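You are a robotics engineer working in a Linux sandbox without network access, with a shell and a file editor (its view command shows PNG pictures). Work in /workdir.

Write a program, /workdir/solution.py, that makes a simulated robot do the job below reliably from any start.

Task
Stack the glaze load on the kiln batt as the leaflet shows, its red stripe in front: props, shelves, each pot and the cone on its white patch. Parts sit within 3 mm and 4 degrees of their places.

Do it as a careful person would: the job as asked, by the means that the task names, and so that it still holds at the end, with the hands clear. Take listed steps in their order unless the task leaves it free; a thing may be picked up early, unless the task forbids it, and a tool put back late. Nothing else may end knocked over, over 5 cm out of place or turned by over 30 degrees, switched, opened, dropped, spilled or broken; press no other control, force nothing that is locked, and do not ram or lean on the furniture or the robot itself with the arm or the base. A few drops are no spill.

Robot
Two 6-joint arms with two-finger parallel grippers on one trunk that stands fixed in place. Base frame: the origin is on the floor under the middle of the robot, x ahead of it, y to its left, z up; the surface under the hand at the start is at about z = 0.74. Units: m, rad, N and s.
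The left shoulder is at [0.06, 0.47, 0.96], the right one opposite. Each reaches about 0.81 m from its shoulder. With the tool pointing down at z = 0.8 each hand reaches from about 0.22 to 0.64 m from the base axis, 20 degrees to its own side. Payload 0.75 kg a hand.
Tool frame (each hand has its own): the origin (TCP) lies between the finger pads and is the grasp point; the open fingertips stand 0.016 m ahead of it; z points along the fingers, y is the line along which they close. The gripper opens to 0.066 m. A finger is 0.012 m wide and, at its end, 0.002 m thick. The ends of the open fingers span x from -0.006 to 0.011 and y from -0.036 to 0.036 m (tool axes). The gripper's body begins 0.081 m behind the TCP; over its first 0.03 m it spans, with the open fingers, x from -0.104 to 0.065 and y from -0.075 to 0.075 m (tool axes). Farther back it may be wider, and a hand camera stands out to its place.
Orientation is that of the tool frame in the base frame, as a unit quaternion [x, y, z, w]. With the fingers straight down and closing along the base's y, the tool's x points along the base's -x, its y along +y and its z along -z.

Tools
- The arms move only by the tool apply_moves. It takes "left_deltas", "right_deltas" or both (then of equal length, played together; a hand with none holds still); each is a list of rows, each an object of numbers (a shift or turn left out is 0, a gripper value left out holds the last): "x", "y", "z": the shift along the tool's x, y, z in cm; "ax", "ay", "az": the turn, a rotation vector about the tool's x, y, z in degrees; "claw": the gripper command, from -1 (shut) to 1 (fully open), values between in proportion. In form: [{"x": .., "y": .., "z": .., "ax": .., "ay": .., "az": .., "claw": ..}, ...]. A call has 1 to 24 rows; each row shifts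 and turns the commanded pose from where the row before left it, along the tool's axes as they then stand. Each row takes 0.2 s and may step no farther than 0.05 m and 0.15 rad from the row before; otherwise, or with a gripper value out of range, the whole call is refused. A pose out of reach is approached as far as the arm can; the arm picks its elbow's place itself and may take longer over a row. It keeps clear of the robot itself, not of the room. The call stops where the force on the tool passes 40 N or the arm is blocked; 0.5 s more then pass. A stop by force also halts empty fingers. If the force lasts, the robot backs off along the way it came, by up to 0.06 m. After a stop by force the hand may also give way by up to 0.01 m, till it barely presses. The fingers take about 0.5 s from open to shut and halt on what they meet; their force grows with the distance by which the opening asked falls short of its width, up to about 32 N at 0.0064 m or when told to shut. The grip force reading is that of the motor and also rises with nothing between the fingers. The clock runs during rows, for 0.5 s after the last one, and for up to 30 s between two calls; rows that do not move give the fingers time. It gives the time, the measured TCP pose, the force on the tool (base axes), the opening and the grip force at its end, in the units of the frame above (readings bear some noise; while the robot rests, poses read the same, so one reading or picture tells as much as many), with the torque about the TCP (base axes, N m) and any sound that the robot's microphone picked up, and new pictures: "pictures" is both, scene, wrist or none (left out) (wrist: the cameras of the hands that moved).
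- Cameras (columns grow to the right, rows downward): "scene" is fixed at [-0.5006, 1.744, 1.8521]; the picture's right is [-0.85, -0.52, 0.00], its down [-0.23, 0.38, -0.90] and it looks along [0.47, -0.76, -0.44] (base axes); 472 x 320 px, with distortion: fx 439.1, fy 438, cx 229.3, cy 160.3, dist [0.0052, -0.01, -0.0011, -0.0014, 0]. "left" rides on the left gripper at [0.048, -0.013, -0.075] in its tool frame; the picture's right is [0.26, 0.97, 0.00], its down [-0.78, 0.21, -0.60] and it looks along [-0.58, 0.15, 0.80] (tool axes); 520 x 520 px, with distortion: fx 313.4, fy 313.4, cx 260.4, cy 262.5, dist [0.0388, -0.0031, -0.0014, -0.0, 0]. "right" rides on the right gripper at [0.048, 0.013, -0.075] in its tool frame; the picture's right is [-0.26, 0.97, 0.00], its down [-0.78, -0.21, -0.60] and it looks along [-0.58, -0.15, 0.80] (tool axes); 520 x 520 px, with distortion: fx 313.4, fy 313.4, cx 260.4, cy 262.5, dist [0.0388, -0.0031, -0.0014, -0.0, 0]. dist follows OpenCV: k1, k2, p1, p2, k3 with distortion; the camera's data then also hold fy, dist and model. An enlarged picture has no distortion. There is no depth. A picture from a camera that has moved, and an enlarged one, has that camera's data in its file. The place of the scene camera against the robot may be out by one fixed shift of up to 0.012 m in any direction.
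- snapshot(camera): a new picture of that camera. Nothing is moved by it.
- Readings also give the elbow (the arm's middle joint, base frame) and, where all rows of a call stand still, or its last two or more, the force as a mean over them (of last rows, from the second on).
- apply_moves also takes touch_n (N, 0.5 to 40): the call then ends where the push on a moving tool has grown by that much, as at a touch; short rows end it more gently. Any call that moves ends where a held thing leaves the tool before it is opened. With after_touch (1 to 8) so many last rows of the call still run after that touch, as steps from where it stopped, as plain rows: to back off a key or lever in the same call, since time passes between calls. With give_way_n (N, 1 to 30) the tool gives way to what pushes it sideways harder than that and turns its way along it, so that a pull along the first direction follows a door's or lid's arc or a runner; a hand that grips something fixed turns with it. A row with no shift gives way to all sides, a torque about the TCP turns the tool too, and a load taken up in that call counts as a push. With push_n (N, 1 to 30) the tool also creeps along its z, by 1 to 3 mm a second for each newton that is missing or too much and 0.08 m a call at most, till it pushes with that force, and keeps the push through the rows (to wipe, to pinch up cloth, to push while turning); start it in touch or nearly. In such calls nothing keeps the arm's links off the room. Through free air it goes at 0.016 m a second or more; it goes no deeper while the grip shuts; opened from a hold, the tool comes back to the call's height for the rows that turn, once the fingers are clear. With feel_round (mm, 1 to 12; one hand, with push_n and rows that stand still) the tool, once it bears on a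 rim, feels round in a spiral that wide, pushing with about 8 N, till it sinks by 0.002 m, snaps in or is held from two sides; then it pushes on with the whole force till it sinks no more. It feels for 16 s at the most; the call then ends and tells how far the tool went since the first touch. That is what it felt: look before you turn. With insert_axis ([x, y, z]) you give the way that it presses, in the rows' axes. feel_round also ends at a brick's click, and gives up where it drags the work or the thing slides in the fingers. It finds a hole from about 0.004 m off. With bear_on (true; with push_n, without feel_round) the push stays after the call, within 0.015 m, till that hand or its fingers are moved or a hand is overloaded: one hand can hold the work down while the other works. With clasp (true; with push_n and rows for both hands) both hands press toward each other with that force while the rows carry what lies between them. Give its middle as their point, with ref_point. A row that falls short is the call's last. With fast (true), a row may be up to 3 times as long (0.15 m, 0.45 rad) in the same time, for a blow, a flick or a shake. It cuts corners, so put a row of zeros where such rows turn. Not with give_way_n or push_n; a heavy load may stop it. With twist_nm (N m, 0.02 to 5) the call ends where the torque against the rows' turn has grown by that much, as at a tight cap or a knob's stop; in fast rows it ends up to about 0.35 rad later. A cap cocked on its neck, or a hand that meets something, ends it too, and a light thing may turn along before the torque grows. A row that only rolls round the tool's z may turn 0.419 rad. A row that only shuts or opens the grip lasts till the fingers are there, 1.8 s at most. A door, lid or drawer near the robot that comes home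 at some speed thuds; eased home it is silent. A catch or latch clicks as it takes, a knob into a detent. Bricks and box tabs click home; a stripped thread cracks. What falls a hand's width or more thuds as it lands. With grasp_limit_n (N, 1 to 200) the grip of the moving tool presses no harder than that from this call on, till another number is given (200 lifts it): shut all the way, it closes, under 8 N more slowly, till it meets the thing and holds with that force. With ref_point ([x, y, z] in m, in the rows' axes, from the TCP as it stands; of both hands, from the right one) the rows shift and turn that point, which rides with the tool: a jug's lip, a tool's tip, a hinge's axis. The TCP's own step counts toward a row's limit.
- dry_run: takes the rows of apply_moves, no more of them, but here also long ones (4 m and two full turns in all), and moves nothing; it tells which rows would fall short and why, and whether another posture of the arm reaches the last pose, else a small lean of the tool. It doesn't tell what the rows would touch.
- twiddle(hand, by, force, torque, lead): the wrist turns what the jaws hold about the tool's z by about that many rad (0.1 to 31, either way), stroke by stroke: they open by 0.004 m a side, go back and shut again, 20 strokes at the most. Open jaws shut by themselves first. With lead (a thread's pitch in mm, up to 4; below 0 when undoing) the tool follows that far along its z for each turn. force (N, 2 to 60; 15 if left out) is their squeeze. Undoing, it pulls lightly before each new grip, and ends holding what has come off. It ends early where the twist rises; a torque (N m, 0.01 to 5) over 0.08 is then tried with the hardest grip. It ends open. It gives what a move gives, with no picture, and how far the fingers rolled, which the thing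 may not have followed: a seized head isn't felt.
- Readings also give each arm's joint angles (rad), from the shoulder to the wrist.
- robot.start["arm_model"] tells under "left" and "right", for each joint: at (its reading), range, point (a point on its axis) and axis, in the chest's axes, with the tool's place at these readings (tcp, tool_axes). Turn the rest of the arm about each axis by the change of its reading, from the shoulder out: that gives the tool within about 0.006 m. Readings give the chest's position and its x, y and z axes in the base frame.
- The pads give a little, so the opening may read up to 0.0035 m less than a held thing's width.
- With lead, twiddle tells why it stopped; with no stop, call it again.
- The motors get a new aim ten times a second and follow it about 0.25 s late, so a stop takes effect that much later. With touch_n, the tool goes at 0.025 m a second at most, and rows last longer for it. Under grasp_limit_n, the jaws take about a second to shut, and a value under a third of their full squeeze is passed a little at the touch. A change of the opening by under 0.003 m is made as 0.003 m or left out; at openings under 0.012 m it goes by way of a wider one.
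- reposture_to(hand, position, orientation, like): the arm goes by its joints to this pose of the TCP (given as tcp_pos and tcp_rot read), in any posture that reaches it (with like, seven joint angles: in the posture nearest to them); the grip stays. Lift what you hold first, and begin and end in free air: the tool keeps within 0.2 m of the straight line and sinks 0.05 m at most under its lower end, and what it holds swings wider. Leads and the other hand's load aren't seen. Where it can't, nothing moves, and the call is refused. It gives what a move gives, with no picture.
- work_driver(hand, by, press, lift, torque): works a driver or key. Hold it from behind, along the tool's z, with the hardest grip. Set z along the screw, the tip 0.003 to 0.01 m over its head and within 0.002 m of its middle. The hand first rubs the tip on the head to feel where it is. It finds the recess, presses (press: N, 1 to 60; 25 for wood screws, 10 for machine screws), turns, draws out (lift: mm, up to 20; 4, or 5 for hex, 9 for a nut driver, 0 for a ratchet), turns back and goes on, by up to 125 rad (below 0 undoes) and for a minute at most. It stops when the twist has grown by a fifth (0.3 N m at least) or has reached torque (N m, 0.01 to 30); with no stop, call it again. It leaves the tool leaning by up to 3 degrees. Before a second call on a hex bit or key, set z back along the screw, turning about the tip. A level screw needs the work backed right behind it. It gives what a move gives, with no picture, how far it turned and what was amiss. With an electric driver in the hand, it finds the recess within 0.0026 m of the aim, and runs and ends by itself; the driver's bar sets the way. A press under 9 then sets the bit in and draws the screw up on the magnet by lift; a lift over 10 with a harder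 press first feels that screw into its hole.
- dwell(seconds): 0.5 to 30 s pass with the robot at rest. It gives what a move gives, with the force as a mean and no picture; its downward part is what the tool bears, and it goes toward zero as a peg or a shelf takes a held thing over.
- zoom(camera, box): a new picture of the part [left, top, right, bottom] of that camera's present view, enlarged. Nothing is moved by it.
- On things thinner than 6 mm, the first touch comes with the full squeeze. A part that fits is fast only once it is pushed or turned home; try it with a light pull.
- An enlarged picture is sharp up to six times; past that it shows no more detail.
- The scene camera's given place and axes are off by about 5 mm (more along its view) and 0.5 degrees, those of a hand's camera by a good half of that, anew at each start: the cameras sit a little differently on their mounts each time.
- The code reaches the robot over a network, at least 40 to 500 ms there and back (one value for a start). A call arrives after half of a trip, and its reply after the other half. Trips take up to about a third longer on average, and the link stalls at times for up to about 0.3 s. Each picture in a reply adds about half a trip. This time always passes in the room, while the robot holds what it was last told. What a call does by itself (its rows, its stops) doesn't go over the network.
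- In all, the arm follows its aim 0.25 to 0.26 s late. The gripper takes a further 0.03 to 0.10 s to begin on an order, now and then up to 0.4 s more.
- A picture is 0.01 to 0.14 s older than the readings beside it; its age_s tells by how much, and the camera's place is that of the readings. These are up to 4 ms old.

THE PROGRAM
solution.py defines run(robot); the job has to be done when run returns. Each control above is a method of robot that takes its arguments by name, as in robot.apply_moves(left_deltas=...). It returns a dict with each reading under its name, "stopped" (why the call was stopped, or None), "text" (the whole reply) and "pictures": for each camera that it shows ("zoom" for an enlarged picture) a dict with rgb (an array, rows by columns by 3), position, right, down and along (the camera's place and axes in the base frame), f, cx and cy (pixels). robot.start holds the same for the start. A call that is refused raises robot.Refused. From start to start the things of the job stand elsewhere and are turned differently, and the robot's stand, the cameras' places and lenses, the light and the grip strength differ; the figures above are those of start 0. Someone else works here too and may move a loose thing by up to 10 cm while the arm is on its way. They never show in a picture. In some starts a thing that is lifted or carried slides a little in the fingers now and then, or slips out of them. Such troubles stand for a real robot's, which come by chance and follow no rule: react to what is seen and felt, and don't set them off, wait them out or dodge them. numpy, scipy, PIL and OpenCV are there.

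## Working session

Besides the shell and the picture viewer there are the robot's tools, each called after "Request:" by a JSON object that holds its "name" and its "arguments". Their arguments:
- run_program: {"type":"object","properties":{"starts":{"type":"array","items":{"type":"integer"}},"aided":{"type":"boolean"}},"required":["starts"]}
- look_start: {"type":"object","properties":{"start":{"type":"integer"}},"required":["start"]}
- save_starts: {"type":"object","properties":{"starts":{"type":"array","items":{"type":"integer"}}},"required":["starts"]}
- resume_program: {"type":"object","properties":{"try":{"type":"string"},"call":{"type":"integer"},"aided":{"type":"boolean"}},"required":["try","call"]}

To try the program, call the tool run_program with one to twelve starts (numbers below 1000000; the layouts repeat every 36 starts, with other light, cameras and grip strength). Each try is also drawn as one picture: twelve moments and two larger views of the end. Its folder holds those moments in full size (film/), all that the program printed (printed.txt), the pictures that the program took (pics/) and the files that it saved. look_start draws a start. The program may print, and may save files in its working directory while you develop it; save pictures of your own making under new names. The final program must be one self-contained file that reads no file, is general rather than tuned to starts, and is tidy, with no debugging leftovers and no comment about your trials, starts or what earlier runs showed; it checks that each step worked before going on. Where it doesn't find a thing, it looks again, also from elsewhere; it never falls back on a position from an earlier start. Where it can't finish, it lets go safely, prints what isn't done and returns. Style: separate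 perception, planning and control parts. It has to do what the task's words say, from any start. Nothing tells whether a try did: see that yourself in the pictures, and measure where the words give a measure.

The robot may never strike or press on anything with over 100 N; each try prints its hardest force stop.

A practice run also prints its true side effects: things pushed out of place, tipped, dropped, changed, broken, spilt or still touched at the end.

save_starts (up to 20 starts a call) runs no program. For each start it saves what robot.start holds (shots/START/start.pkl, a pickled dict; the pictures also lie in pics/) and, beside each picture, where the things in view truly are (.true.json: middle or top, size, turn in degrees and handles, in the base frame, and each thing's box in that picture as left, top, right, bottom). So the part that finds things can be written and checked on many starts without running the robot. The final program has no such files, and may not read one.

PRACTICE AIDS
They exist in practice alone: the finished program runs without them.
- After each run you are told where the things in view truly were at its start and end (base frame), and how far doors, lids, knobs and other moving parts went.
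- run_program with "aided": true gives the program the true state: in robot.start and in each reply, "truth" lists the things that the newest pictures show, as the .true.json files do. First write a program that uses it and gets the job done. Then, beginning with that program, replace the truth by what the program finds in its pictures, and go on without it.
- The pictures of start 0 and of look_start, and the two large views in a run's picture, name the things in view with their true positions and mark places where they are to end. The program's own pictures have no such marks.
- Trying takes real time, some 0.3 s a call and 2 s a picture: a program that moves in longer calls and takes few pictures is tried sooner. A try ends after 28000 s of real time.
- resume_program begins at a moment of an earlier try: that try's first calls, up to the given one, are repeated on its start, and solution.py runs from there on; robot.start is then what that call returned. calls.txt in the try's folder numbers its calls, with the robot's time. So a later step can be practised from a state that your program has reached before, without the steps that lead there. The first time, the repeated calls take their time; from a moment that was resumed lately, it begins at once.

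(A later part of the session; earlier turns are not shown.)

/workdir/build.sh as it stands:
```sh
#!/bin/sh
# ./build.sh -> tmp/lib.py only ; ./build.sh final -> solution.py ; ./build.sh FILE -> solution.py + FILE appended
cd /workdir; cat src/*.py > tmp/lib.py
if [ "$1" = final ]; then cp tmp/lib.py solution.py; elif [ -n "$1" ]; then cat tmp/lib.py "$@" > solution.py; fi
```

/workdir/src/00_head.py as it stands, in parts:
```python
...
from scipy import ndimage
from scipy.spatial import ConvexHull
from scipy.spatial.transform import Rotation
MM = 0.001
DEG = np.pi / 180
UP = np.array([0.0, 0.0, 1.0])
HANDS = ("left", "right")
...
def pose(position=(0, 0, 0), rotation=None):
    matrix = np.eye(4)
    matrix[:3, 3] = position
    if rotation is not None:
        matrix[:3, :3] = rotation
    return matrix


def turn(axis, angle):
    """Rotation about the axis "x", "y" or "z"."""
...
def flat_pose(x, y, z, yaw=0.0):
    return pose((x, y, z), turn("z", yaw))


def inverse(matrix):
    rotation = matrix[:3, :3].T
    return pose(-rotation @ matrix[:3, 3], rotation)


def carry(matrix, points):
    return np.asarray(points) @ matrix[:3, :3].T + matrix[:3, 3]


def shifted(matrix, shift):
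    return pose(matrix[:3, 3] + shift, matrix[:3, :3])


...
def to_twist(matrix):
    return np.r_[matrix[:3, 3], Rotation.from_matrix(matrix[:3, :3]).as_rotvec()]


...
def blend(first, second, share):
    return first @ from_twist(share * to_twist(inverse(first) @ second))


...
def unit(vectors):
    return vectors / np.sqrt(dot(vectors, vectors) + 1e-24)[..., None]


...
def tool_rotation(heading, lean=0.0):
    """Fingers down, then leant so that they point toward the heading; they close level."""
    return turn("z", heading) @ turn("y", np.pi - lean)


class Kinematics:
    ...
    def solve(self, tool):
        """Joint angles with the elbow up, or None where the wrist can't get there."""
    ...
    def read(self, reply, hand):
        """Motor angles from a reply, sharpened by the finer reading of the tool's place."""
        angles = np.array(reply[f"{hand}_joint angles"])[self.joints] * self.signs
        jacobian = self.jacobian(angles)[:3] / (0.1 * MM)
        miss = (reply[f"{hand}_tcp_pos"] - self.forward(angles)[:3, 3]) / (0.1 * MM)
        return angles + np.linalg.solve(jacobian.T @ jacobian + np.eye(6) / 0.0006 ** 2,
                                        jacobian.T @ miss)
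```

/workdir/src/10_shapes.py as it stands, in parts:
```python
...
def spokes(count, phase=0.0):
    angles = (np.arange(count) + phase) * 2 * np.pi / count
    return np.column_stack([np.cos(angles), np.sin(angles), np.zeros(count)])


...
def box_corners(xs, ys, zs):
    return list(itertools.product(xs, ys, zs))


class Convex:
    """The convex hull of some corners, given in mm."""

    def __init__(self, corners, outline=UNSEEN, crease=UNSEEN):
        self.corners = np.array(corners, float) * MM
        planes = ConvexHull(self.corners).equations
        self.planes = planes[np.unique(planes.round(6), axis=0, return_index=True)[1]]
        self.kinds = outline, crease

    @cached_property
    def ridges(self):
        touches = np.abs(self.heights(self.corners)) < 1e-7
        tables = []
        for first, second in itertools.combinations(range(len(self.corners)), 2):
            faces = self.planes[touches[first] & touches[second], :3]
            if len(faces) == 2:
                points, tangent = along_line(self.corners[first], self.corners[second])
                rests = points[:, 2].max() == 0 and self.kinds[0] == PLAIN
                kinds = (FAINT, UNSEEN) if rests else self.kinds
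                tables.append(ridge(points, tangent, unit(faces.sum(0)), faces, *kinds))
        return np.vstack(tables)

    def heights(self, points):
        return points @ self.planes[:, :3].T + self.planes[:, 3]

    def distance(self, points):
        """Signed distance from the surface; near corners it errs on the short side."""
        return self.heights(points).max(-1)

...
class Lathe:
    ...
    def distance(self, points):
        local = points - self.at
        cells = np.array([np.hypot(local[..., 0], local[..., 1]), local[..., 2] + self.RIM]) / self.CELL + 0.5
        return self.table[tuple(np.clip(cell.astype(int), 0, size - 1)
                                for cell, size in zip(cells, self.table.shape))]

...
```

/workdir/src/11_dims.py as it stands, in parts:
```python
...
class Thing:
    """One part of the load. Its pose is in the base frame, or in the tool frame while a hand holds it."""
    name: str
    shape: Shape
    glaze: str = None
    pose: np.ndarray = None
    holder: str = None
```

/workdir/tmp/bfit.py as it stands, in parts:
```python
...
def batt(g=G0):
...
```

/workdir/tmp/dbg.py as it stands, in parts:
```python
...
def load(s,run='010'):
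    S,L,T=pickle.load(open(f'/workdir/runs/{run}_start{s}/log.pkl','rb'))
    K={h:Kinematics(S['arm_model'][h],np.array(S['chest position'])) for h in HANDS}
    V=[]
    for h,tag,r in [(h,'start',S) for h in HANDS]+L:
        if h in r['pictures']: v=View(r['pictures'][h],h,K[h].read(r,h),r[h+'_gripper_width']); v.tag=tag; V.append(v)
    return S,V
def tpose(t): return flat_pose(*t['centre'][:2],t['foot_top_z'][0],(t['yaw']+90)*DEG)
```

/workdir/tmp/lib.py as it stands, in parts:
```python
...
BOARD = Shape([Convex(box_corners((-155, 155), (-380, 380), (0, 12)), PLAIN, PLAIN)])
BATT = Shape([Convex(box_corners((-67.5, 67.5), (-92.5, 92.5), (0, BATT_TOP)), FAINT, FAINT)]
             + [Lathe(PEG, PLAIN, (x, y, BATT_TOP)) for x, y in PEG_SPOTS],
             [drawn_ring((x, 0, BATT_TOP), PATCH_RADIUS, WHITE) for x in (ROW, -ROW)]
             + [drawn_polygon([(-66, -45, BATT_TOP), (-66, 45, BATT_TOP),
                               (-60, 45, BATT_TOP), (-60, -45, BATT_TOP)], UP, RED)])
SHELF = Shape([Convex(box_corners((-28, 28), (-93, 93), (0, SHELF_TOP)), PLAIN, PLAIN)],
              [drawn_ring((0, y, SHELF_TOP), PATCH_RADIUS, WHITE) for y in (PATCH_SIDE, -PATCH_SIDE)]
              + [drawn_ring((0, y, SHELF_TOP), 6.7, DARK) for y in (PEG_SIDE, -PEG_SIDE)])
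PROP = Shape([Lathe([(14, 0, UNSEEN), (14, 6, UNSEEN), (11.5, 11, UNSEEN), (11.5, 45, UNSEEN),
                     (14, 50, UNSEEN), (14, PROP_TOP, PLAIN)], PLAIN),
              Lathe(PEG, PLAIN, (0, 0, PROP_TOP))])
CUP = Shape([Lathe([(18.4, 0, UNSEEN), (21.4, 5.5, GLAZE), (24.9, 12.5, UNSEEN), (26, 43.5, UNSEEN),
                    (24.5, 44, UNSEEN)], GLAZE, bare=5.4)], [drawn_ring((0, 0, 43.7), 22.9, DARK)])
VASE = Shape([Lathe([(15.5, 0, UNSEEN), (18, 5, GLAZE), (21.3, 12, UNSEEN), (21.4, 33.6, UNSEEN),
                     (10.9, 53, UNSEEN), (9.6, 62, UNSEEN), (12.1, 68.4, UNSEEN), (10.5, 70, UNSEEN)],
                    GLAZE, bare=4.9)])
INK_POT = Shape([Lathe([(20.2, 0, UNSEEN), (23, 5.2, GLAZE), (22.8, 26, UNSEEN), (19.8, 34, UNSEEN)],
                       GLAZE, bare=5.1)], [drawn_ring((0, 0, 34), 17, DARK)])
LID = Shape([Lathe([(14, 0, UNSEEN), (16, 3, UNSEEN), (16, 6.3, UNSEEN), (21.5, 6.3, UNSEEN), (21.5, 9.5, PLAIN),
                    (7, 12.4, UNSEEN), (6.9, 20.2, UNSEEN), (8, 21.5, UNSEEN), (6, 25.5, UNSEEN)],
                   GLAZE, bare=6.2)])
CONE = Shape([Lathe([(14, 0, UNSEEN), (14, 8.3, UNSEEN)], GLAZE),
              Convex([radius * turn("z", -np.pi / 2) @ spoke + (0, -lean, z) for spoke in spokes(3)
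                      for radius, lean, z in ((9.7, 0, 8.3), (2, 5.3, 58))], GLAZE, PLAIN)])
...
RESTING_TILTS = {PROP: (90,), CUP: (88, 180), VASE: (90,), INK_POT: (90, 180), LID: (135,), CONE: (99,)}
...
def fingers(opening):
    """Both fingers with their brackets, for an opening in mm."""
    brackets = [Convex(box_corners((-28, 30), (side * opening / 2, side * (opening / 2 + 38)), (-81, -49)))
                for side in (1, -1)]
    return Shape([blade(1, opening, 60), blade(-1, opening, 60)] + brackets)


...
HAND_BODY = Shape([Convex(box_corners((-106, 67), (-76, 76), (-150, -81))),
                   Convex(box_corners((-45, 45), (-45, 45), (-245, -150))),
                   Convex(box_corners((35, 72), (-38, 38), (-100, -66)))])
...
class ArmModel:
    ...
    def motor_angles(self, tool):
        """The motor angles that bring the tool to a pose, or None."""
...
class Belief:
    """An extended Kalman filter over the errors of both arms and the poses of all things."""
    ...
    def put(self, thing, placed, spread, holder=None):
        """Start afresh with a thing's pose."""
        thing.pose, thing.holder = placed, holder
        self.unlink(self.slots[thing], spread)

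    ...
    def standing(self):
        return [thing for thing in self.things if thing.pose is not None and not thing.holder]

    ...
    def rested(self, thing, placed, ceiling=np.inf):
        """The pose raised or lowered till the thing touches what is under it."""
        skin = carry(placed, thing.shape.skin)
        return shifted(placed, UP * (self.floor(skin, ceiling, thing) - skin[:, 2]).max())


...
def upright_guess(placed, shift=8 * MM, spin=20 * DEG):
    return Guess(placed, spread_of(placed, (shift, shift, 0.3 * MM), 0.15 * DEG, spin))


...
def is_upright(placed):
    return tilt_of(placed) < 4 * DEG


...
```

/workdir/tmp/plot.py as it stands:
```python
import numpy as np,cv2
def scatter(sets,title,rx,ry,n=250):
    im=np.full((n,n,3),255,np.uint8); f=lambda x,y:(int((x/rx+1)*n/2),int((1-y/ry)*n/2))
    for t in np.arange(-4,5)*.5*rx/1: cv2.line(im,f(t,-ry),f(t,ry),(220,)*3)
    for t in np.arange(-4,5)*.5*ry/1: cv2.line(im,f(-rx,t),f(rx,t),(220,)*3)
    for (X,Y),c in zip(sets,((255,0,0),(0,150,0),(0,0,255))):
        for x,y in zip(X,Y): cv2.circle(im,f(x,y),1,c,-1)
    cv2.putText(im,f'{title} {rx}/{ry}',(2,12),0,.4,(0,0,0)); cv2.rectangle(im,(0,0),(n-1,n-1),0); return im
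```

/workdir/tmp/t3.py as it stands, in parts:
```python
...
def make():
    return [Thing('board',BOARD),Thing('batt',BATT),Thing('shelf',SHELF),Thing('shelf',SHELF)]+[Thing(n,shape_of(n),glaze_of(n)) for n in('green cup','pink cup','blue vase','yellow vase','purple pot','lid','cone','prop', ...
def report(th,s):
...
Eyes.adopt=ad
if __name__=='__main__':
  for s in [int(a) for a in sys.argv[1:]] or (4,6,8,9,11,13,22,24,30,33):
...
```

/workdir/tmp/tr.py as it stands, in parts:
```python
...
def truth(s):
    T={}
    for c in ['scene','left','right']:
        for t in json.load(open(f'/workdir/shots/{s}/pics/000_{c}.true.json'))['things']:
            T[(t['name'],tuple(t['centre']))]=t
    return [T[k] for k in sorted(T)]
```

View /workdir/tmp/a.png

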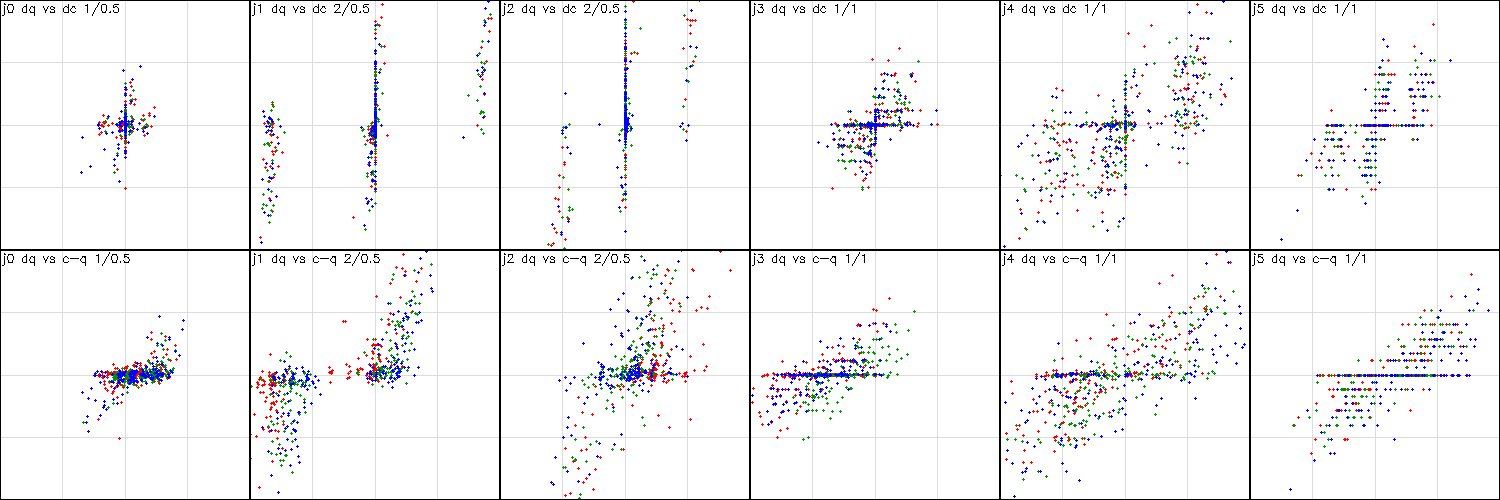

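```bash
cd /workdir
cat > src/50_plan.py <<'E'


# ======================================================================================
# Planning
# ======================================================================================

@dataclass(frozen=True)
class Grip:
    """How the fingers take a shape, in mm: its width, the height that they close on, how far their
    tips reach past that point and the height that the tips stay above; and their force in N."""
    width: float
    height: float
    depth: float
    lowest: float
    force: float


GRIPS = {PROP: Grip(28, 53, 9, 30, 25), CUP: Grip(51.5, 35, 9, 15, 20), VASE: Grip(43, 28, 9, 10, 20),
         INK_POT: Grip(46, 20, 9, 6, 20), LID: Grip(15, 20.5, 6, 14, 20), CONE: Grip(28, 5, 3.5, 1.5, 15),
         SHELF: Grip(56, 5, 3.5, 1.5, 40), BATT: Grip(12, 17, 2.5, 14.5, 40)}
PAD = np.array([3.4, 0, 16]) * MM
TIP_CORNERS = np.array([(-1.5, 0, 16), (8.4, 0, 16)]) * MM
WIDEST = 66 * MM
LEANS = np.array([0, 7, 14, -7, 21, -14, 28, -21, 35, -28, 42, -35, 49, -42, 56, 65, 77, -77, 90, -90,
                  103, -103, 135, -135]) * DEG
HEADINGS = np.arange(24) * 15 * DEG
STAND_FRONT, STAND_TOP = 0.195, 0.835
STAND_EDGE = np.array([(STAND_FRONT, y, STAND_TOP) for y in np.arange(-0.6, 0.6, 0.01)])


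def grasp_pose(shape, heading, lean):
    """The tool's pose in a shape's frame."""
    grip, rotation = GRIPS[shape], tool_rotation(heading, lean)
    tool = pose(UP * grip.height * MM - rotation @ (PAD - UP * grip.depth * MM), rotation)
    return shifted(tool, UP * max(0, grip.lowest * MM - carry(tool, TIP_CORNERS)[:, 2].min()))


def clear_opening(shape):
    return min(WIDEST, (GRIPS[shape].width + 16) * MM)


def backed(tool, distance):
    return shifted(tool, -distance * tool[:3, 2])


def spins_of(shape, exact):
    """The turns about its own axis that a thing may be set down in."""
    if shape is SHELF:
        return [0, np.pi]
    return [0] if shape is CONE and exact else HEADINGS


@dataclass
class Transfer:
    """A hand, its grasp in the thing's frame, and where the thing is to go."""
    hand: str = None
    grasp: np.ndarray = None
    goal: np.ndarray = None
    cost: float = np.inf


class Planner:
    """Chooses grasps, viewpoints, spare places and paths from what is believed."""

    CRUISE_GAP = 18 * MM

    def __init__(self, belief):
        self.belief = belief

    # ---- what the arm can reach

    def posture(self, hand, tool):
        arm = self.belief.arms[hand]
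        if arm.kinematics.margin(arm.kinematics.solve(tool)) < -0.3:
            return None
        angles = arm.motor_angles(tool)
        return angles if arm.kinematics.margin(angles) >= 0 else None

    def bearing(self, hand, point):
        """Direction and distance of a point from the shoulder, seen from above."""
        x, y = point[:2] - self.belief.arms[hand].kinematics.shoulder[:2]
        return np.arctan2(y, x), np.hypot(x, y)

    def nearest_hand(self, point):
        return min(HANDS, key=lambda hand: self.bearing(hand, point)[1])

    def drawn_in(self, hand, tool):
        """The posture for a pose, brought nearer to the shoulder if it is too far; or None."""
        inward = -turn("z", self.bearing(hand, tool[:3, 3] - 0.2 * tool[:3, 2])[0])[:, 0]
        postures = (self.posture(hand, shifted(tool, inward * step)) for step in np.arange(0, 0.08, 4 * MM))
        return next((angles for angles in postures if angles is not None), None)

    # ---- what it would touch

    def obstacles(self, without=()):
        return np.vstack([STAND_EDGE] + [carry(thing.pose, thing.shape.skin)
                                         for thing in self.belief.standing() if thing not in without])

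    @staticmethod
    def gap(obstacles, shape, placed, within=0.03):
        """The distance of a shape from the obstacles' points, up to a limit."""
        local = carry(inverse(placed), obstacles)
        low, high = shape.bounds
        local = local[((local > low - within) & (local < high + within)).all(1)]
        return shape.distance(local).min(initial=within)

    def headroom(self, shape, placed):
        """How far the corners of a shape stay above the table, the flat things and the robot's stand."""
        corners = carry(placed, shape.corners)
        floor = np.where(corners[:, 0] < STAND_FRONT, STAND_TOP, self.belief.floor(corners))
        return (corners[:, 2] - floor).min()

    def hand_gap(self, obstacles, tool, opening):
        """The hand's distance from all that it would pass on its way down to this pose."""
        blades = fingers(round(opening / MM))
        higher = obstacles[obstacles[:, 2] > carry(tool, blades.corners)[:, 2].min()]
        return min(self.gap(higher, blades, tool), self.gap(higher, HAND_BODY, tool),
                   self.headroom(HAND_BODY, tool) - 5 * MM)

    def effort(self, hand, tool, opening, obstacles):
        """How awkward it is to work at this pose: to come, to go, and to lift."""
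        if tool[2, 2] > -0.3:
            return np.inf
        margin = np.inf
        for place in (tool, backed(tool, 0.07), shifted(tool, UP * 0.025)):
            angles = self.posture(hand, place)
            if angles is None:
                return np.inf
            margin = min(margin, self.belief.arms[hand].kinematics.margin(angles))
        gap = min(self.hand_gap(obstacles, place, opening)
                  for place in (tool, backed(tool, 0.025), shifted(tool, UP * 0.025)))
        if margin < 0.02 or gap < 1.5 * MM:
            return np.inf
        return (max(0, 12 - gap / MM) / 5) ** 2 + (max(0, 0.2 - margin) / 0.15) ** 2 + 0.1 * (angles[3:] ** 2)[::2].sum()

    # ---- grasping and placing

    def grasps(self, thing, lean):
        """Grasps whose fingers close level and stay above what the thing rests on."""
        if thing.shape is SHELF:
            headings = (np.pi / 2, -np.pi / 2)
        else:
            headings = HEADINGS + np.arctan2(thing.pose[2, 1], thing.pose[2, 0])
        grasps = (grasp_pose(thing.shape, heading, lean) for heading in headings)
        return [grasp for grasp in grasps if abs(thing.pose[2, :3] @ grasp[:3, 1]) < 0.15]

    def placing(self, hand, thing, grasp, goal, exact, obstacles):
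        """The easiest way to set a thing down at a goal, given the grasp."""
        best = Transfer()
        for spin in spins_of(thing.shape, exact):
            placed = goal @ flat_pose(0, 0, 0, spin)
            if abs((placed @ grasp)[2, 1]) < 0.3:
                cost = self.effort(hand, placed @ grasp, clear_opening(thing.shape), obstacles)
                if cost < best.cost:
                    best = Transfer(hand, grasp, placed, cost)
        return best

    def transfer(self, thing, goals, exact, steepest=np.pi, avoid=()):
        """The easiest single move of a thing. `goals` gives, for a hand, the poses that it may end in."""
        best, obstacles = Transfer(), self.obstacles([thing])
        for lean, hand in itertools.product(LEANS[np.abs(LEANS) <= steepest], HANDS):
            base = (lean / (18 * DEG)) ** 2 * (1 if abs(lean) < 1 else 0.5)
            if base >= best.cost or self.bearing(hand, thing.pose[:3, 3])[1] > 0.8:
                continue
            picks = [(base + self.effort(hand, thing.pose @ grasp, clear_opening(thing.shape), obstacles)
                      + sum(3 * np.exp(-np.linalg.norm(thing.pose @ grasp - tool) ** 2 * 4) for tool in avoid), grasp)
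                     for grasp in self.grasps(thing, lean)]
            picks.sort(key=lambda pick: pick[0])
            for cost, grasp in picks[:1] if len(spins_of(thing.shape, exact)) > 2 else picks:
                for extra, goal in goals(hand) if cost < best.cost else ():
                    option = self.placing(hand, thing, grasp, goal, exact, obstacles)
                    option.cost += cost + extra
                    best = min(best, option, key=lambda plan: plan.cost)
        return best

    def spare_places(self, hand, thing, reserved, count=3):
        """Free, level spots in easy reach, each with a cost. `reserved` are points to keep away from."""
        side = np.sign(self.belief.arms[hand].kinematics.shoulder[1])
        spots = np.array(box_corners(np.arange(0.27, 0.6, 0.02), side * np.arange(0.1, 0.46, 0.02), [0.0]))
        ring = spokes(12) * (thing.shape.radius + 0.015)
        levels = self.belief.floor((spots[:, None] + ring).reshape(-1, 3), without=thing).reshape(len(spots), -1)
        spots[:, 2] = levels.max(1)
        taken = np.vstack([reserved, self.obstacles([thing, *(t for t in self.belief.things if t.shape is BOARD)])])
        room = cKDTree(taken[:, :2]).query(spots[:, :2])[0] - thing.shape.radius
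        reach = np.array([self.bearing(hand, spot)[1] for spot in spots])
        costs = ((0.08 - room).clip(0) / 0.03) ** 2 + ((reach - 0.42) / 0.1) ** 2 \
            + np.linalg.norm(spots[:, :2] - thing.pose[:2, 3], axis=1) / 0.3
        costs[(np.ptp(levels, axis=1) > 2 * MM) | (room < 0.02)] = np.inf
        return [(costs[row], spots[row]) for row in np.argsort(costs)[:count] if np.isfinite(costs[row])]

    def setting_aside(self, thing, reserved, avoid=()):
        """A move to a spare place: upright, or else lying with its foot away from the shoulder."""
        places = {hand: self.spare_places(hand, thing, reserved) for hand in HANDS}

        def upright(hand):
            return [(cost, pose(spot)) for cost, spot in places[hand]]

        def lying(hand):
            goals = []
            for cost, spot in places[hand]:
                rotation = turn("z", self.bearing(hand, spot)[0]) @ turn("y", -RESTING_TILTS[thing.shape][0] * DEG)
                goals.append((cost, self.belief.rested(thing, pose(spot - rotation @ thing.shape.middle, rotation))))
            return goals

        plan = self.transfer(thing, upright, False, 60 * DEG, avoid)
        if plan.hand is None and not is_upright(thing.pose) and thing.shape in RESTING_TILTS:
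            plan = self.transfer(thing, lying, False, avoid=avoid)
        return plan

    # ---- looking and travelling

    def viewpoint(self, hand, target, distance, swing=0.0, lean=-12 * DEG):
        """A tool pose that shows the target in the open half of the picture, as near to the wish as can be."""
        mount, obstacles = self.belief.arms[hand].mount, self.obstacles()
        sight = carry(mount, (0, 0, 0)) + distance * unit(mount[:3, 2] + 0.9 * UP)
        trials = itertools.product(np.arange(0, 70, 6) * DEG, (0, 0.03, 0.06, 0.1), (1, 0.5, 0))
        for extra, back, share in sorted(trials, key=lambda t: t[0] / 0.3 + t[1] / 0.05 + 2 * (1 - t[2])):
            rotation = tool_rotation(self.bearing(hand, target)[0] + share * swing, lean + extra)
            tool = backed(pose(target - rotation @ sight, rotation), back)
            if self.posture(hand, tool) is not None and self.free(obstacles, tool, WIDEST, None):
                return tool
        return None

    def free(self, obstacles, tool, opening, load):
        solids = [(fingers(round(opening / MM)), tool), (HAND_BODY, tool)]
        solids += [(load.shape, tool @ load.pose)] if load else []
        return all(min(self.gap(obstacles, *solid), self.headroom(*solid)) >= self.CRUISE_GAP for solid in solids)

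    def line(self, hand, start, end, step=0.012):
        """Postures along a straight line between two tool poses, or None."""
        twist = to_twist(inverse(start) @ end)
        count = int(max(np.linalg.norm(twist[:3]) / step, np.linalg.norm(twist[3:]) / 0.06)) + 1
        path = [self.drawn_in(hand, blend(start, end, share)) for share in np.arange(1, count + 1) / count]
        return None if any(angles is None for angles in path) else path

    def route(self, hand, angles, goal, opening, load):
        """Straight up, across at the lowest height that clears everything, and straight down; or None."""
        arm, obstacles = self.belief.arms[hand], self.obstacles()
        start = arm.tool(angles)
        for level in min(start[2, 3], goal[2, 3]) + np.arange(0, 0.3, 0.015):
            above = [shifted(tool, UP * max(0, level - tool[2, 3])) for tool in (start, goal)]
            ends = [angles if level <= start[2, 3] else self.drawn_in(hand, above[0]), self.drawn_in(hand, above[1])]
            if ends[0] is None or ends[1] is None:
                continue
            count = int(max(np.linalg.norm((above[1] - above[0])[:3, 3]) / 0.03, np.abs(ends[1] - ends[0]).max() / 0.1))
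            shares = np.linspace(0, 1, count + 3)[1:]
            across = ends[0] + np.outer((shares + np.sin(shares * np.pi / 2) ** 2) / 2, ends[1] - ends[0])
            if all(self.free(obstacles, arm.tool(posture), opening, load) for posture in across):
                up = self.line(hand, start, above[0], 0.02) if level > start[2, 3] else []
                down = self.line(hand, above[1], goal, 0.02) if level > goal[2, 3] else []
                if up is not None and down is not None:
                    return [*up, *across, *down]
        return None
E
python3 - <<'E'
import re
p='/workdir/src/00_head.py'; s=open(p).read()
s=s.replace("from scipy.spatial import ConvexHull","from scipy.spatial import ConvexHull, cKDTree"); open(p,'w').write(s)
p='/workdir/src/10_shapes.py'; s=open(p).read()
s=s.replace('''    @cached_property
    def height(self):''','''    @cached_property
    def corners(self):
        """Corners of the parts, or of the boxes round them."""
        return np.vstack([(part if isinstance(part, Convex) else part.bounds).corners for part in self.parts])

    @cached_property
    def bounds(self):
        return self.corners.min(0), self.corners.max(0)

    @cached_property
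    def height(self):'''); open(p,'w').write(s)
E
./build.sh; cat > tmp/t5.py <<'E'
from t3 import *
def world(s):
    S=pickle.load(open(f'/workdir/shots/{s}/start.pkl','rb')); th=make(); B=Belief(S,th); T=[t for t in truth(s) if 'leaf' not in t['name']]
    for x in th:
        c=[t for t in T if all(w in t['name'] for w in x.name.split()) and not(x.name=='purple pot' and 'lid' in t['name'])]
        if not c: continue
        t=c[0]; T.remove(t)
        if t['tilt']<5: P=tpose(t)
        else:
            R=turn('z',t['yaw']*DEG)@turn('y',t['tilt']*DEG); P=pose(t['centre']-R@x.shape.middle,R)
        B.put(x,P,upright_guess(P).spread)
    return S,th,B,Planner(B)
def desc(p,x,P0):
    if p.hand is None: return 'NONE'
    ln=np.arctan2(np.hypot(*p.grasp[:2,2]),-p.grasp[2,2])*np.sign(-p.grasp[2,0]+1e-9)/DEG
    return f'{p.hand[0]}{ln:.0f}/{p.cost:.0f}'
if __name__=='__main__':
  for s in [int(a) for a in sys.argv[1:]] or range(36):
    S,th,B,P=world(s); t0=time.time(); batt=th[1]
    if th[0].pose is None: continue
    site=flat_pose(min(.315,th[0].pose[0,3]-.155-.075),0,.74); res=carry(site,BATT.skin); o=[]
    batt.pose=None
    for x in th[4:]:
        if x.pose is not None and np.abs(x.pose[:2,3]-site[:2,3]).max()<.13:
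            p=P.setting_aside(x,res); o.append('aside:'+desc(p,x,0)); x.pose=p.goal if p.hand else x.pose
    batt.pose=site; L=lambda x,y,z:site@flat_pose(x*MM,y*MM,z*MM)
    steps=[(x,L(*sp,14)) for x,sp in zip(th[11:],[(34,-74),(-34,-74),(34,74),(-34,74)])]+[(th[4],L(-34,0,14)),(th[5],L(34,0,14))]
    sh=sorted(th[2:4],key=lambda t:t.pose[0,3]); steps+=[(sh[0],L(34,0,70)),(sh[1],L(-34,0,70)),(th[6],L(34,31,80)),(th[7],L(34,-31,80)),(th[8],L(-34,31,80)),(th[10],L(-34,-31,80)),(th[9],L(-34,31,108))]
    for x,g in steps:
        if x.pose is None: o.append('-'); continue
        d=''
        for k in range(3):
            p=P.transfer(x,lambda h:[(0,g)],True,30*DEG)
            if p.hand: break
            p=P.setting_aside(x,res); d+='('+desc(p,x,0)+')'
            if not p.hand: break
            x.pose=p.goal
        o.append(x.name[:2]+d+desc(p,x,0)); x.pose=g
    print(s,round(time.time()-t0),' '.join(o),flush=True)
E
cd tmp; timeout 570 python3 t5.py 0 1 2 4 6 8 9 11 13 14 16 22 24 30
```

```text
0 2 aside:r0/0 prl14/1 prl7/0 prl0/0 prl0/0 grr0/0 pir0/0 shl0/0 sh(NONE)NONE blr7/0 - pur7/1 cor0/0 li(r35/6)r0/0
1 2 aside:r0/1 prl14/1 prl7/0 prl0/0 prl0/0 grr14/1 pir0/0 shl0/0 sh(NONE)NONE blr7/0 yer0/0 pu(r35/6)r0/0 - lir21/2
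2 3 aside:r0/1 prl14/1 prl7/0 prl0/0 prl0/0 grr0/0 pir0/0 shl7/1 sh(NONE)NONE blr7/0 yer0/0 pur7/0 cor28/6 lir0/0
4 2 prl14/1 prl7/0 prl0/0 prl0/0 grr0/0 pir0/0 shl0/0 sh(l-35/7)l0/4 blr7/0 yer21/1 pur0/0 cor7/3 lir0/0
6 2 prl7/0 prl-7/1 prl0/0 pr(l56/11)l0/0 grr-7/0 pir0/0 shl0/0 shl7/5 blr0/0 ye(r65/8)(r-77/9)(r-77/9)r-77/9 pur0/0 cor7/1 lir-7/0
8 3 aside:r-77/12 aside:l0/1 prl14/1 prl7/0 prl0/0 prl0/0 gr(r-77/10)(r-77/10)(r-77/10)r-77/10 pil0/0 shl0/0 shl7/5 blr7/0 ye(r-77/10)(r-77/9)(r-77/9)r-77/9 pur7/1 cor7/0 li(r35/6)r0/0
9 3 aside:l0/0 aside:r0/1 pr(l-77/12)(l-90/13)(l-90/13)l-90/13 prl7/0 prl0/0 prl0/0 grl0/0 pir0/0 shl0/0 sh(NONE)NONE blr7/0 yer0/0 pur28/4 cor7/1 lir14/1
11 3 aside:r0/1 prl7/0 prl0/0 prl0/0 prl0/0 grl-7/0 pir0/0 shl0/0 shl0/5 bl(r90/15)(r-77/9)(r-77/9)r-77/9 ye(r35/6)r0/0 pul21/2 cor7/0 lir7/0
13 1 aside:r0/1 prl14/1 prl7/0 prl0/0 prl0/0 grr0/0 pil0/0 shl0/0 sh(NONE)NONE blr7/0 - pur28/3 - lir14/1
14 4 aside:r0/1 aside:l0/1 prl7/0 prl-7/1 prl0/0 prl0/0 grr-7/0 pil0/0 shl0/0 shl0/5 blr14/1 ye(r-77/9)(r-77/9)(r-77/9)r-77/9 pur0/0 cor7/0 lir-7/0
16 2 aside:r-77/10 prl7/0 prl-7/1 prl0/0 prl0/0 gr(r-77/9)(r-77/9)(r-77/9)r-77/9 pir0/0 shl0/0 shl0/5 blr0/0 yer0/0 pur0/0 cor7/1 lir-7/0
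22 3 aside:l0/1 prl14/1 prl7/0 prl0/0 prl0/0 grl0/0 pir0/0 shl0/0 sh(l-35/7)l0/4 blr7/0 yer0/0 pur0/0 co(r65/9)(r-77/10)(r-77/10)r-77/10 lir7/0
24 2 prl7/0 prl-7/1 prl0/0 prl0/0 grr-7/0 pir0/0 shl0/0 shl0/5 blr0/0 yer0/0 pur-7/0 cor7/1 lir-7/0
30 2 aside:l0/1 prl7/0 prl-7/1 prl0/0 prl0/0 gr(r-77/10)(r-90/13)(r-90/13)r-90/13 pir0/0 shl0/0 shl7/5 blr0/0 yer7/0 pur-7/0 co(NONE)NONE lir-7/0
```

```bash
cd /workdir; python3 - <<'E'
p='/workdir/src/50_plan.py'; s=open(p).read()
s=s.replace('''def clear_opening(shape):
    return min(WIDEST, (GRIPS[shape].width + 16) * MM)
''','''def openings_for(shape):
    """Openings that leave a shape free, the tightest first."""
    return [min(WIDEST, (GRIPS[shape].width + room) * MM) for room in (7, 10, 13, 16)]
''')
s=s.replace("clear_opening(thing.shape)","openings_for(thing.shape)[0]")
s=s.replace('''        if margin < 0.02 or gap < 1.5 * MM:
            return np.inf
        return (max(0, 12 - gap / MM) / 5) ** 2 + (max(0, 0.2 - margin) / 0.15) ** 2 + 0.1 * (angles[3:] ** 2)[::2].sum()
''','''        if margin < 0.02 or gap < 2 * MM:
            return np.inf
        strain = (max(0, 0.2 - margin) / 0.15) ** 2 + 0.1 * (angles[3] ** 2 + angles[5] ** 2)
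        return strain + (max(0, 16 - gap / MM) / 6) ** 2

    def opening_at(self, thing, tool):
        """The opening that keeps the fingers farthest from both the thing and its neighbours."""
        obstacles, width = self.obstacles([thing]), GRIPS[thing.shape].width * MM
        return max(openings_for(thing.shape),
                   key=lambda opening: min((opening - width) / 2, self.hand_gap(obstacles, tool, opening)))
''')
a=s.index("    def transfer("); b=s.index("    def spare_places")
s=s[:a]+'''    def pickings(self, hand, thing, lean, obstacles):
        """The grasps of one lean that can be made, each with its cost, the easiest first."""
        base = (lean / (18 * DEG)) ** 2
        picks = [(base + self.effort(hand, thing.pose @ grasp, openings_for(thing.shape)[0], obstacles)
                  + sum(4 * np.exp(-4 * ((thing.pose @ grasp - tool) ** 2).sum()) for tool in thing.mishaps), grasp)
                 for grasp in self.grasps(thing, lean)]
        return sorted((pick for pick in picks if np.isfinite(pick[0])), key=lambda pick: pick[0])

    def transfer(self, thing, goals, exact, steepest):
        """The easiest single move of a thing. `goals` lists, for each hand, costs and poses to end in."""
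        best, obstacles = Transfer(), self.obstacles([thing])
        for lean, hand in itertools.product(LEANS[np.abs(LEANS) <= steepest], HANDS):
            if (lean / (18 * DEG)) ** 2 >= best.cost or self.bearing(hand, thing.pose[:3, 3])[1] > 0.8:
                continue
            picks = self.pickings(hand, thing, lean, obstacles)
            for (cost, grasp), (extra, goal) in itertools.product(
                    picks[:1] if len(spins_of(thing.shape, exact)) > 2 else picks, goals[hand]):
                if cost + extra < best.cost:
                    option = self.placing(hand, thing, grasp, goal, exact, obstacles)
                    option.cost += cost + extra
                    best = min(best, option, key=lambda plan: plan.cost)
        return best

'''+s[b:]
a=s.index("    def setting_aside("); b=s.index("    # ---- looking and travelling")
s=s[:a]+'''    def lying_places(self, hand, thing, spot):
        """Ways to lay a thing at a spot so that the next move can stand it up, each with its cost."""
        options, obstacles = [], self.obstacles([thing])
        for heading in HEADINGS[::2]:
            rotation = turn("z", heading) @ turn("y", RESTING_TILTS[thing.shape][0] * DEG)
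            laid = Thing(thing.name, thing.shape,
                         pose=self.belief.rested(thing, pose(spot - rotation @ thing.shape.middle, rotation)))
            costs = [cost for lean in (49 * DEG, 56 * DEG) for cost, _ in self.pickings(hand, laid, lean, obstacles)]
            options += [(min(costs), laid.pose)] if costs else []
        return options

    def setting_aside(self, thing, reserved):
        """A move to a spare place: upright, or else lying so that it can be stood up from there."""
        places = {hand: self.spare_places(hand, thing, reserved) for hand in HANDS}
        upright = {hand: [(cost, pose(spot)) for cost, spot in places[hand]] for hand in HANDS}
        plan = self.transfer(thing, upright, False, 22 * DEG if thing.shape is SHELF else 60 * DEG)
        if plan.hand is None and not is_upright(thing.pose) and thing.shape in RESTING_TILTS:
            lying = {hand: [option for _, spot in places[hand][:1] for option in self.lying_places(hand, thing, spot)]
                     for hand in HANDS}
            plan = self.transfer(thing, lying, False, np.pi)
        return plan

'''+s[b:]
open(p,'w').write(s)
p='/workdir/src/11_dims.py'; s=open(p).read()
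s=s.rstrip('\n')+"\n    mishaps: list = field(default_factory=list)\n"
s=s.replace('''    """One part of the load. Its pose is in the base frame, or in the tool frame while a hand holds it."""''','''    """One part of the load.

    Its pose is in the base frame, or in the tool frame while a hand holds it. Its mishaps are the tool
    poses from which taking it has failed.
    """''')
open(p,'w').write(s)
p='/workdir/tmp/t5.py'; s=open(p).read()
s=s.replace("lambda h:[(0,g)]","{h:[(0,g)] for h in HANDS}"); open(p,'w').write(s)
E
./build.sh; cd tmp;  timeout 570 python3 t5.py 4 6 8 9 11 14 16 18 20 22 26 28 30 32 33
```

```text
4 2 prl14/1 prl7/0 prl0/0 prl0/0 grr0/0 pir0/0 shl0/0 sh(NONE)NONE blr7/0 yer21/1 pur0/0 cor7/3 lir0/0
6 3 prl7/0 prl-7/1 prl0/0 pr(l56/11)l0/0 grr-7/0 pir0/0 shl0/0 shl7/5 blr0/0 ye(r65/21)(r-42/6)r0/0 pur0/0 cor-7/1 lir-7/0
8 4 aside:l65/24 aside:l0/2 prl14/1 prl7/0 prl0/0 prl0/0 gr(l65/23)(l56/19)(l56/19)l56/19 pil0/0 shl0/0 shl7/6 blr7/0 ye(r-77/27)(r-42/6)r0/0 pur7/1 cor7/1 li(r35/6)r0/0
9 3 aside:l0/0 aside:r0/1 pr(l-77/31)(l-42/11)l14/1 prl7/0 prl0/0 prl0/0 grl0/0 pir0/0 shl0/0 sh(NONE)NONE blr7/0 yer0/0 pur28/4 cor7/1 lir14/1
11 3 aside:r0/1 prl7/0 prl0/0 prl0/0 prl0/0 grl0/0 pir0/0 shl0/0 shl0/5 bl(r90/33)(r-42/7)r7/0 ye(r35/6)r0/0 pul21/2 cor7/1 lir7/0
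14 3 aside:r0/1 aside:l0/1 prl7/0 prl-7/1 prl0/0 prl0/0 grr-7/0 pil0/0 shl0/0 shl0/5 blr14/1 ye(r-77/27)(r-42/6)r0/0 pur0/0 cor7/1 lir-7/0
16 2 aside:r-77/26 prl7/0 prl-7/1 prl0/0 prl0/0 gr(r-35/6)r-7/0 pir0/0 shl0/0 shl0/5 blr0/0 yer0/0 pur0/0 cor7/1 lir-7/0
18 2 prl14/1 prl7/0 prl0/0 prl0/0 grr0/0 pir0/0 shl0/0 shl14/7 bl(r65/26)(r-42/7)r7/0 yer28/4 pur0/0 cor7/1 lir0/0
20 2 aside:r0/2 prl7/0 prl0/0 prl0/0 prl0/0 grr0/0 pir0/0 shl0/0 shl0/5 blr0/0 ye(r56/13)r0/0 pur14/1 cor-7/1 lir0/0
22 2 aside:l0/1 prl14/1 prl7/0 prl0/0 prl0/0 grl0/0 pir0/0 shl0/0 sh(NONE)NONE blr7/0 yer0/0 pur0/0 co(r65/23)(r-42/10)r-14/2 lir7/0
26 2 aside:r0/2 prl14/1 prl7/0 prl0/0 prl0/0 grr0/0 pir0/0 shl0/0 shl21/8 bl(r65/21)(r-42/6)r7/0 yer21/2 pur0/0 cor7/1 lir0/0
28 2 aside:r0/0 aside:l0/1 pr(l-77/29)(l56/12)l14/1 prl7/0 prl0/0 prl0/0 grr0/0 pil0/0 shl0/0 shl0/5 blr7/0 yer28/3 pur14/1 cor7/2 lir21/2
30 2 aside:l0/1 prl7/0 prl-7/1 prl0/0 prl0/0 gr(r65/28)(r49/14)r-7/0 pir0/0 shl0/0 shl7/5 blr0/0 yer7/0 pur-7/0 co(NONE)NONE lir-7/0
32 3 aside:l0/1 prl7/0 prl-7/1 prl0/0 prl0/0 grr-7/0 pil0/0 shl0/0 sh(NONE)NONE bl(r-77/27)(r-42/6)r0/0 yer0/0 pur-7/0 cor7/1 lir-7/0
33 2 pr(l-77/30)(l-42/9)l7/0 prl-7/1 prl0/0 prl0/0 grr-7/0 pir0/0 shl0/0 shl0/5 blr0/0 yer0/0 pur-7/0 cor7/1 lir14/1
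```

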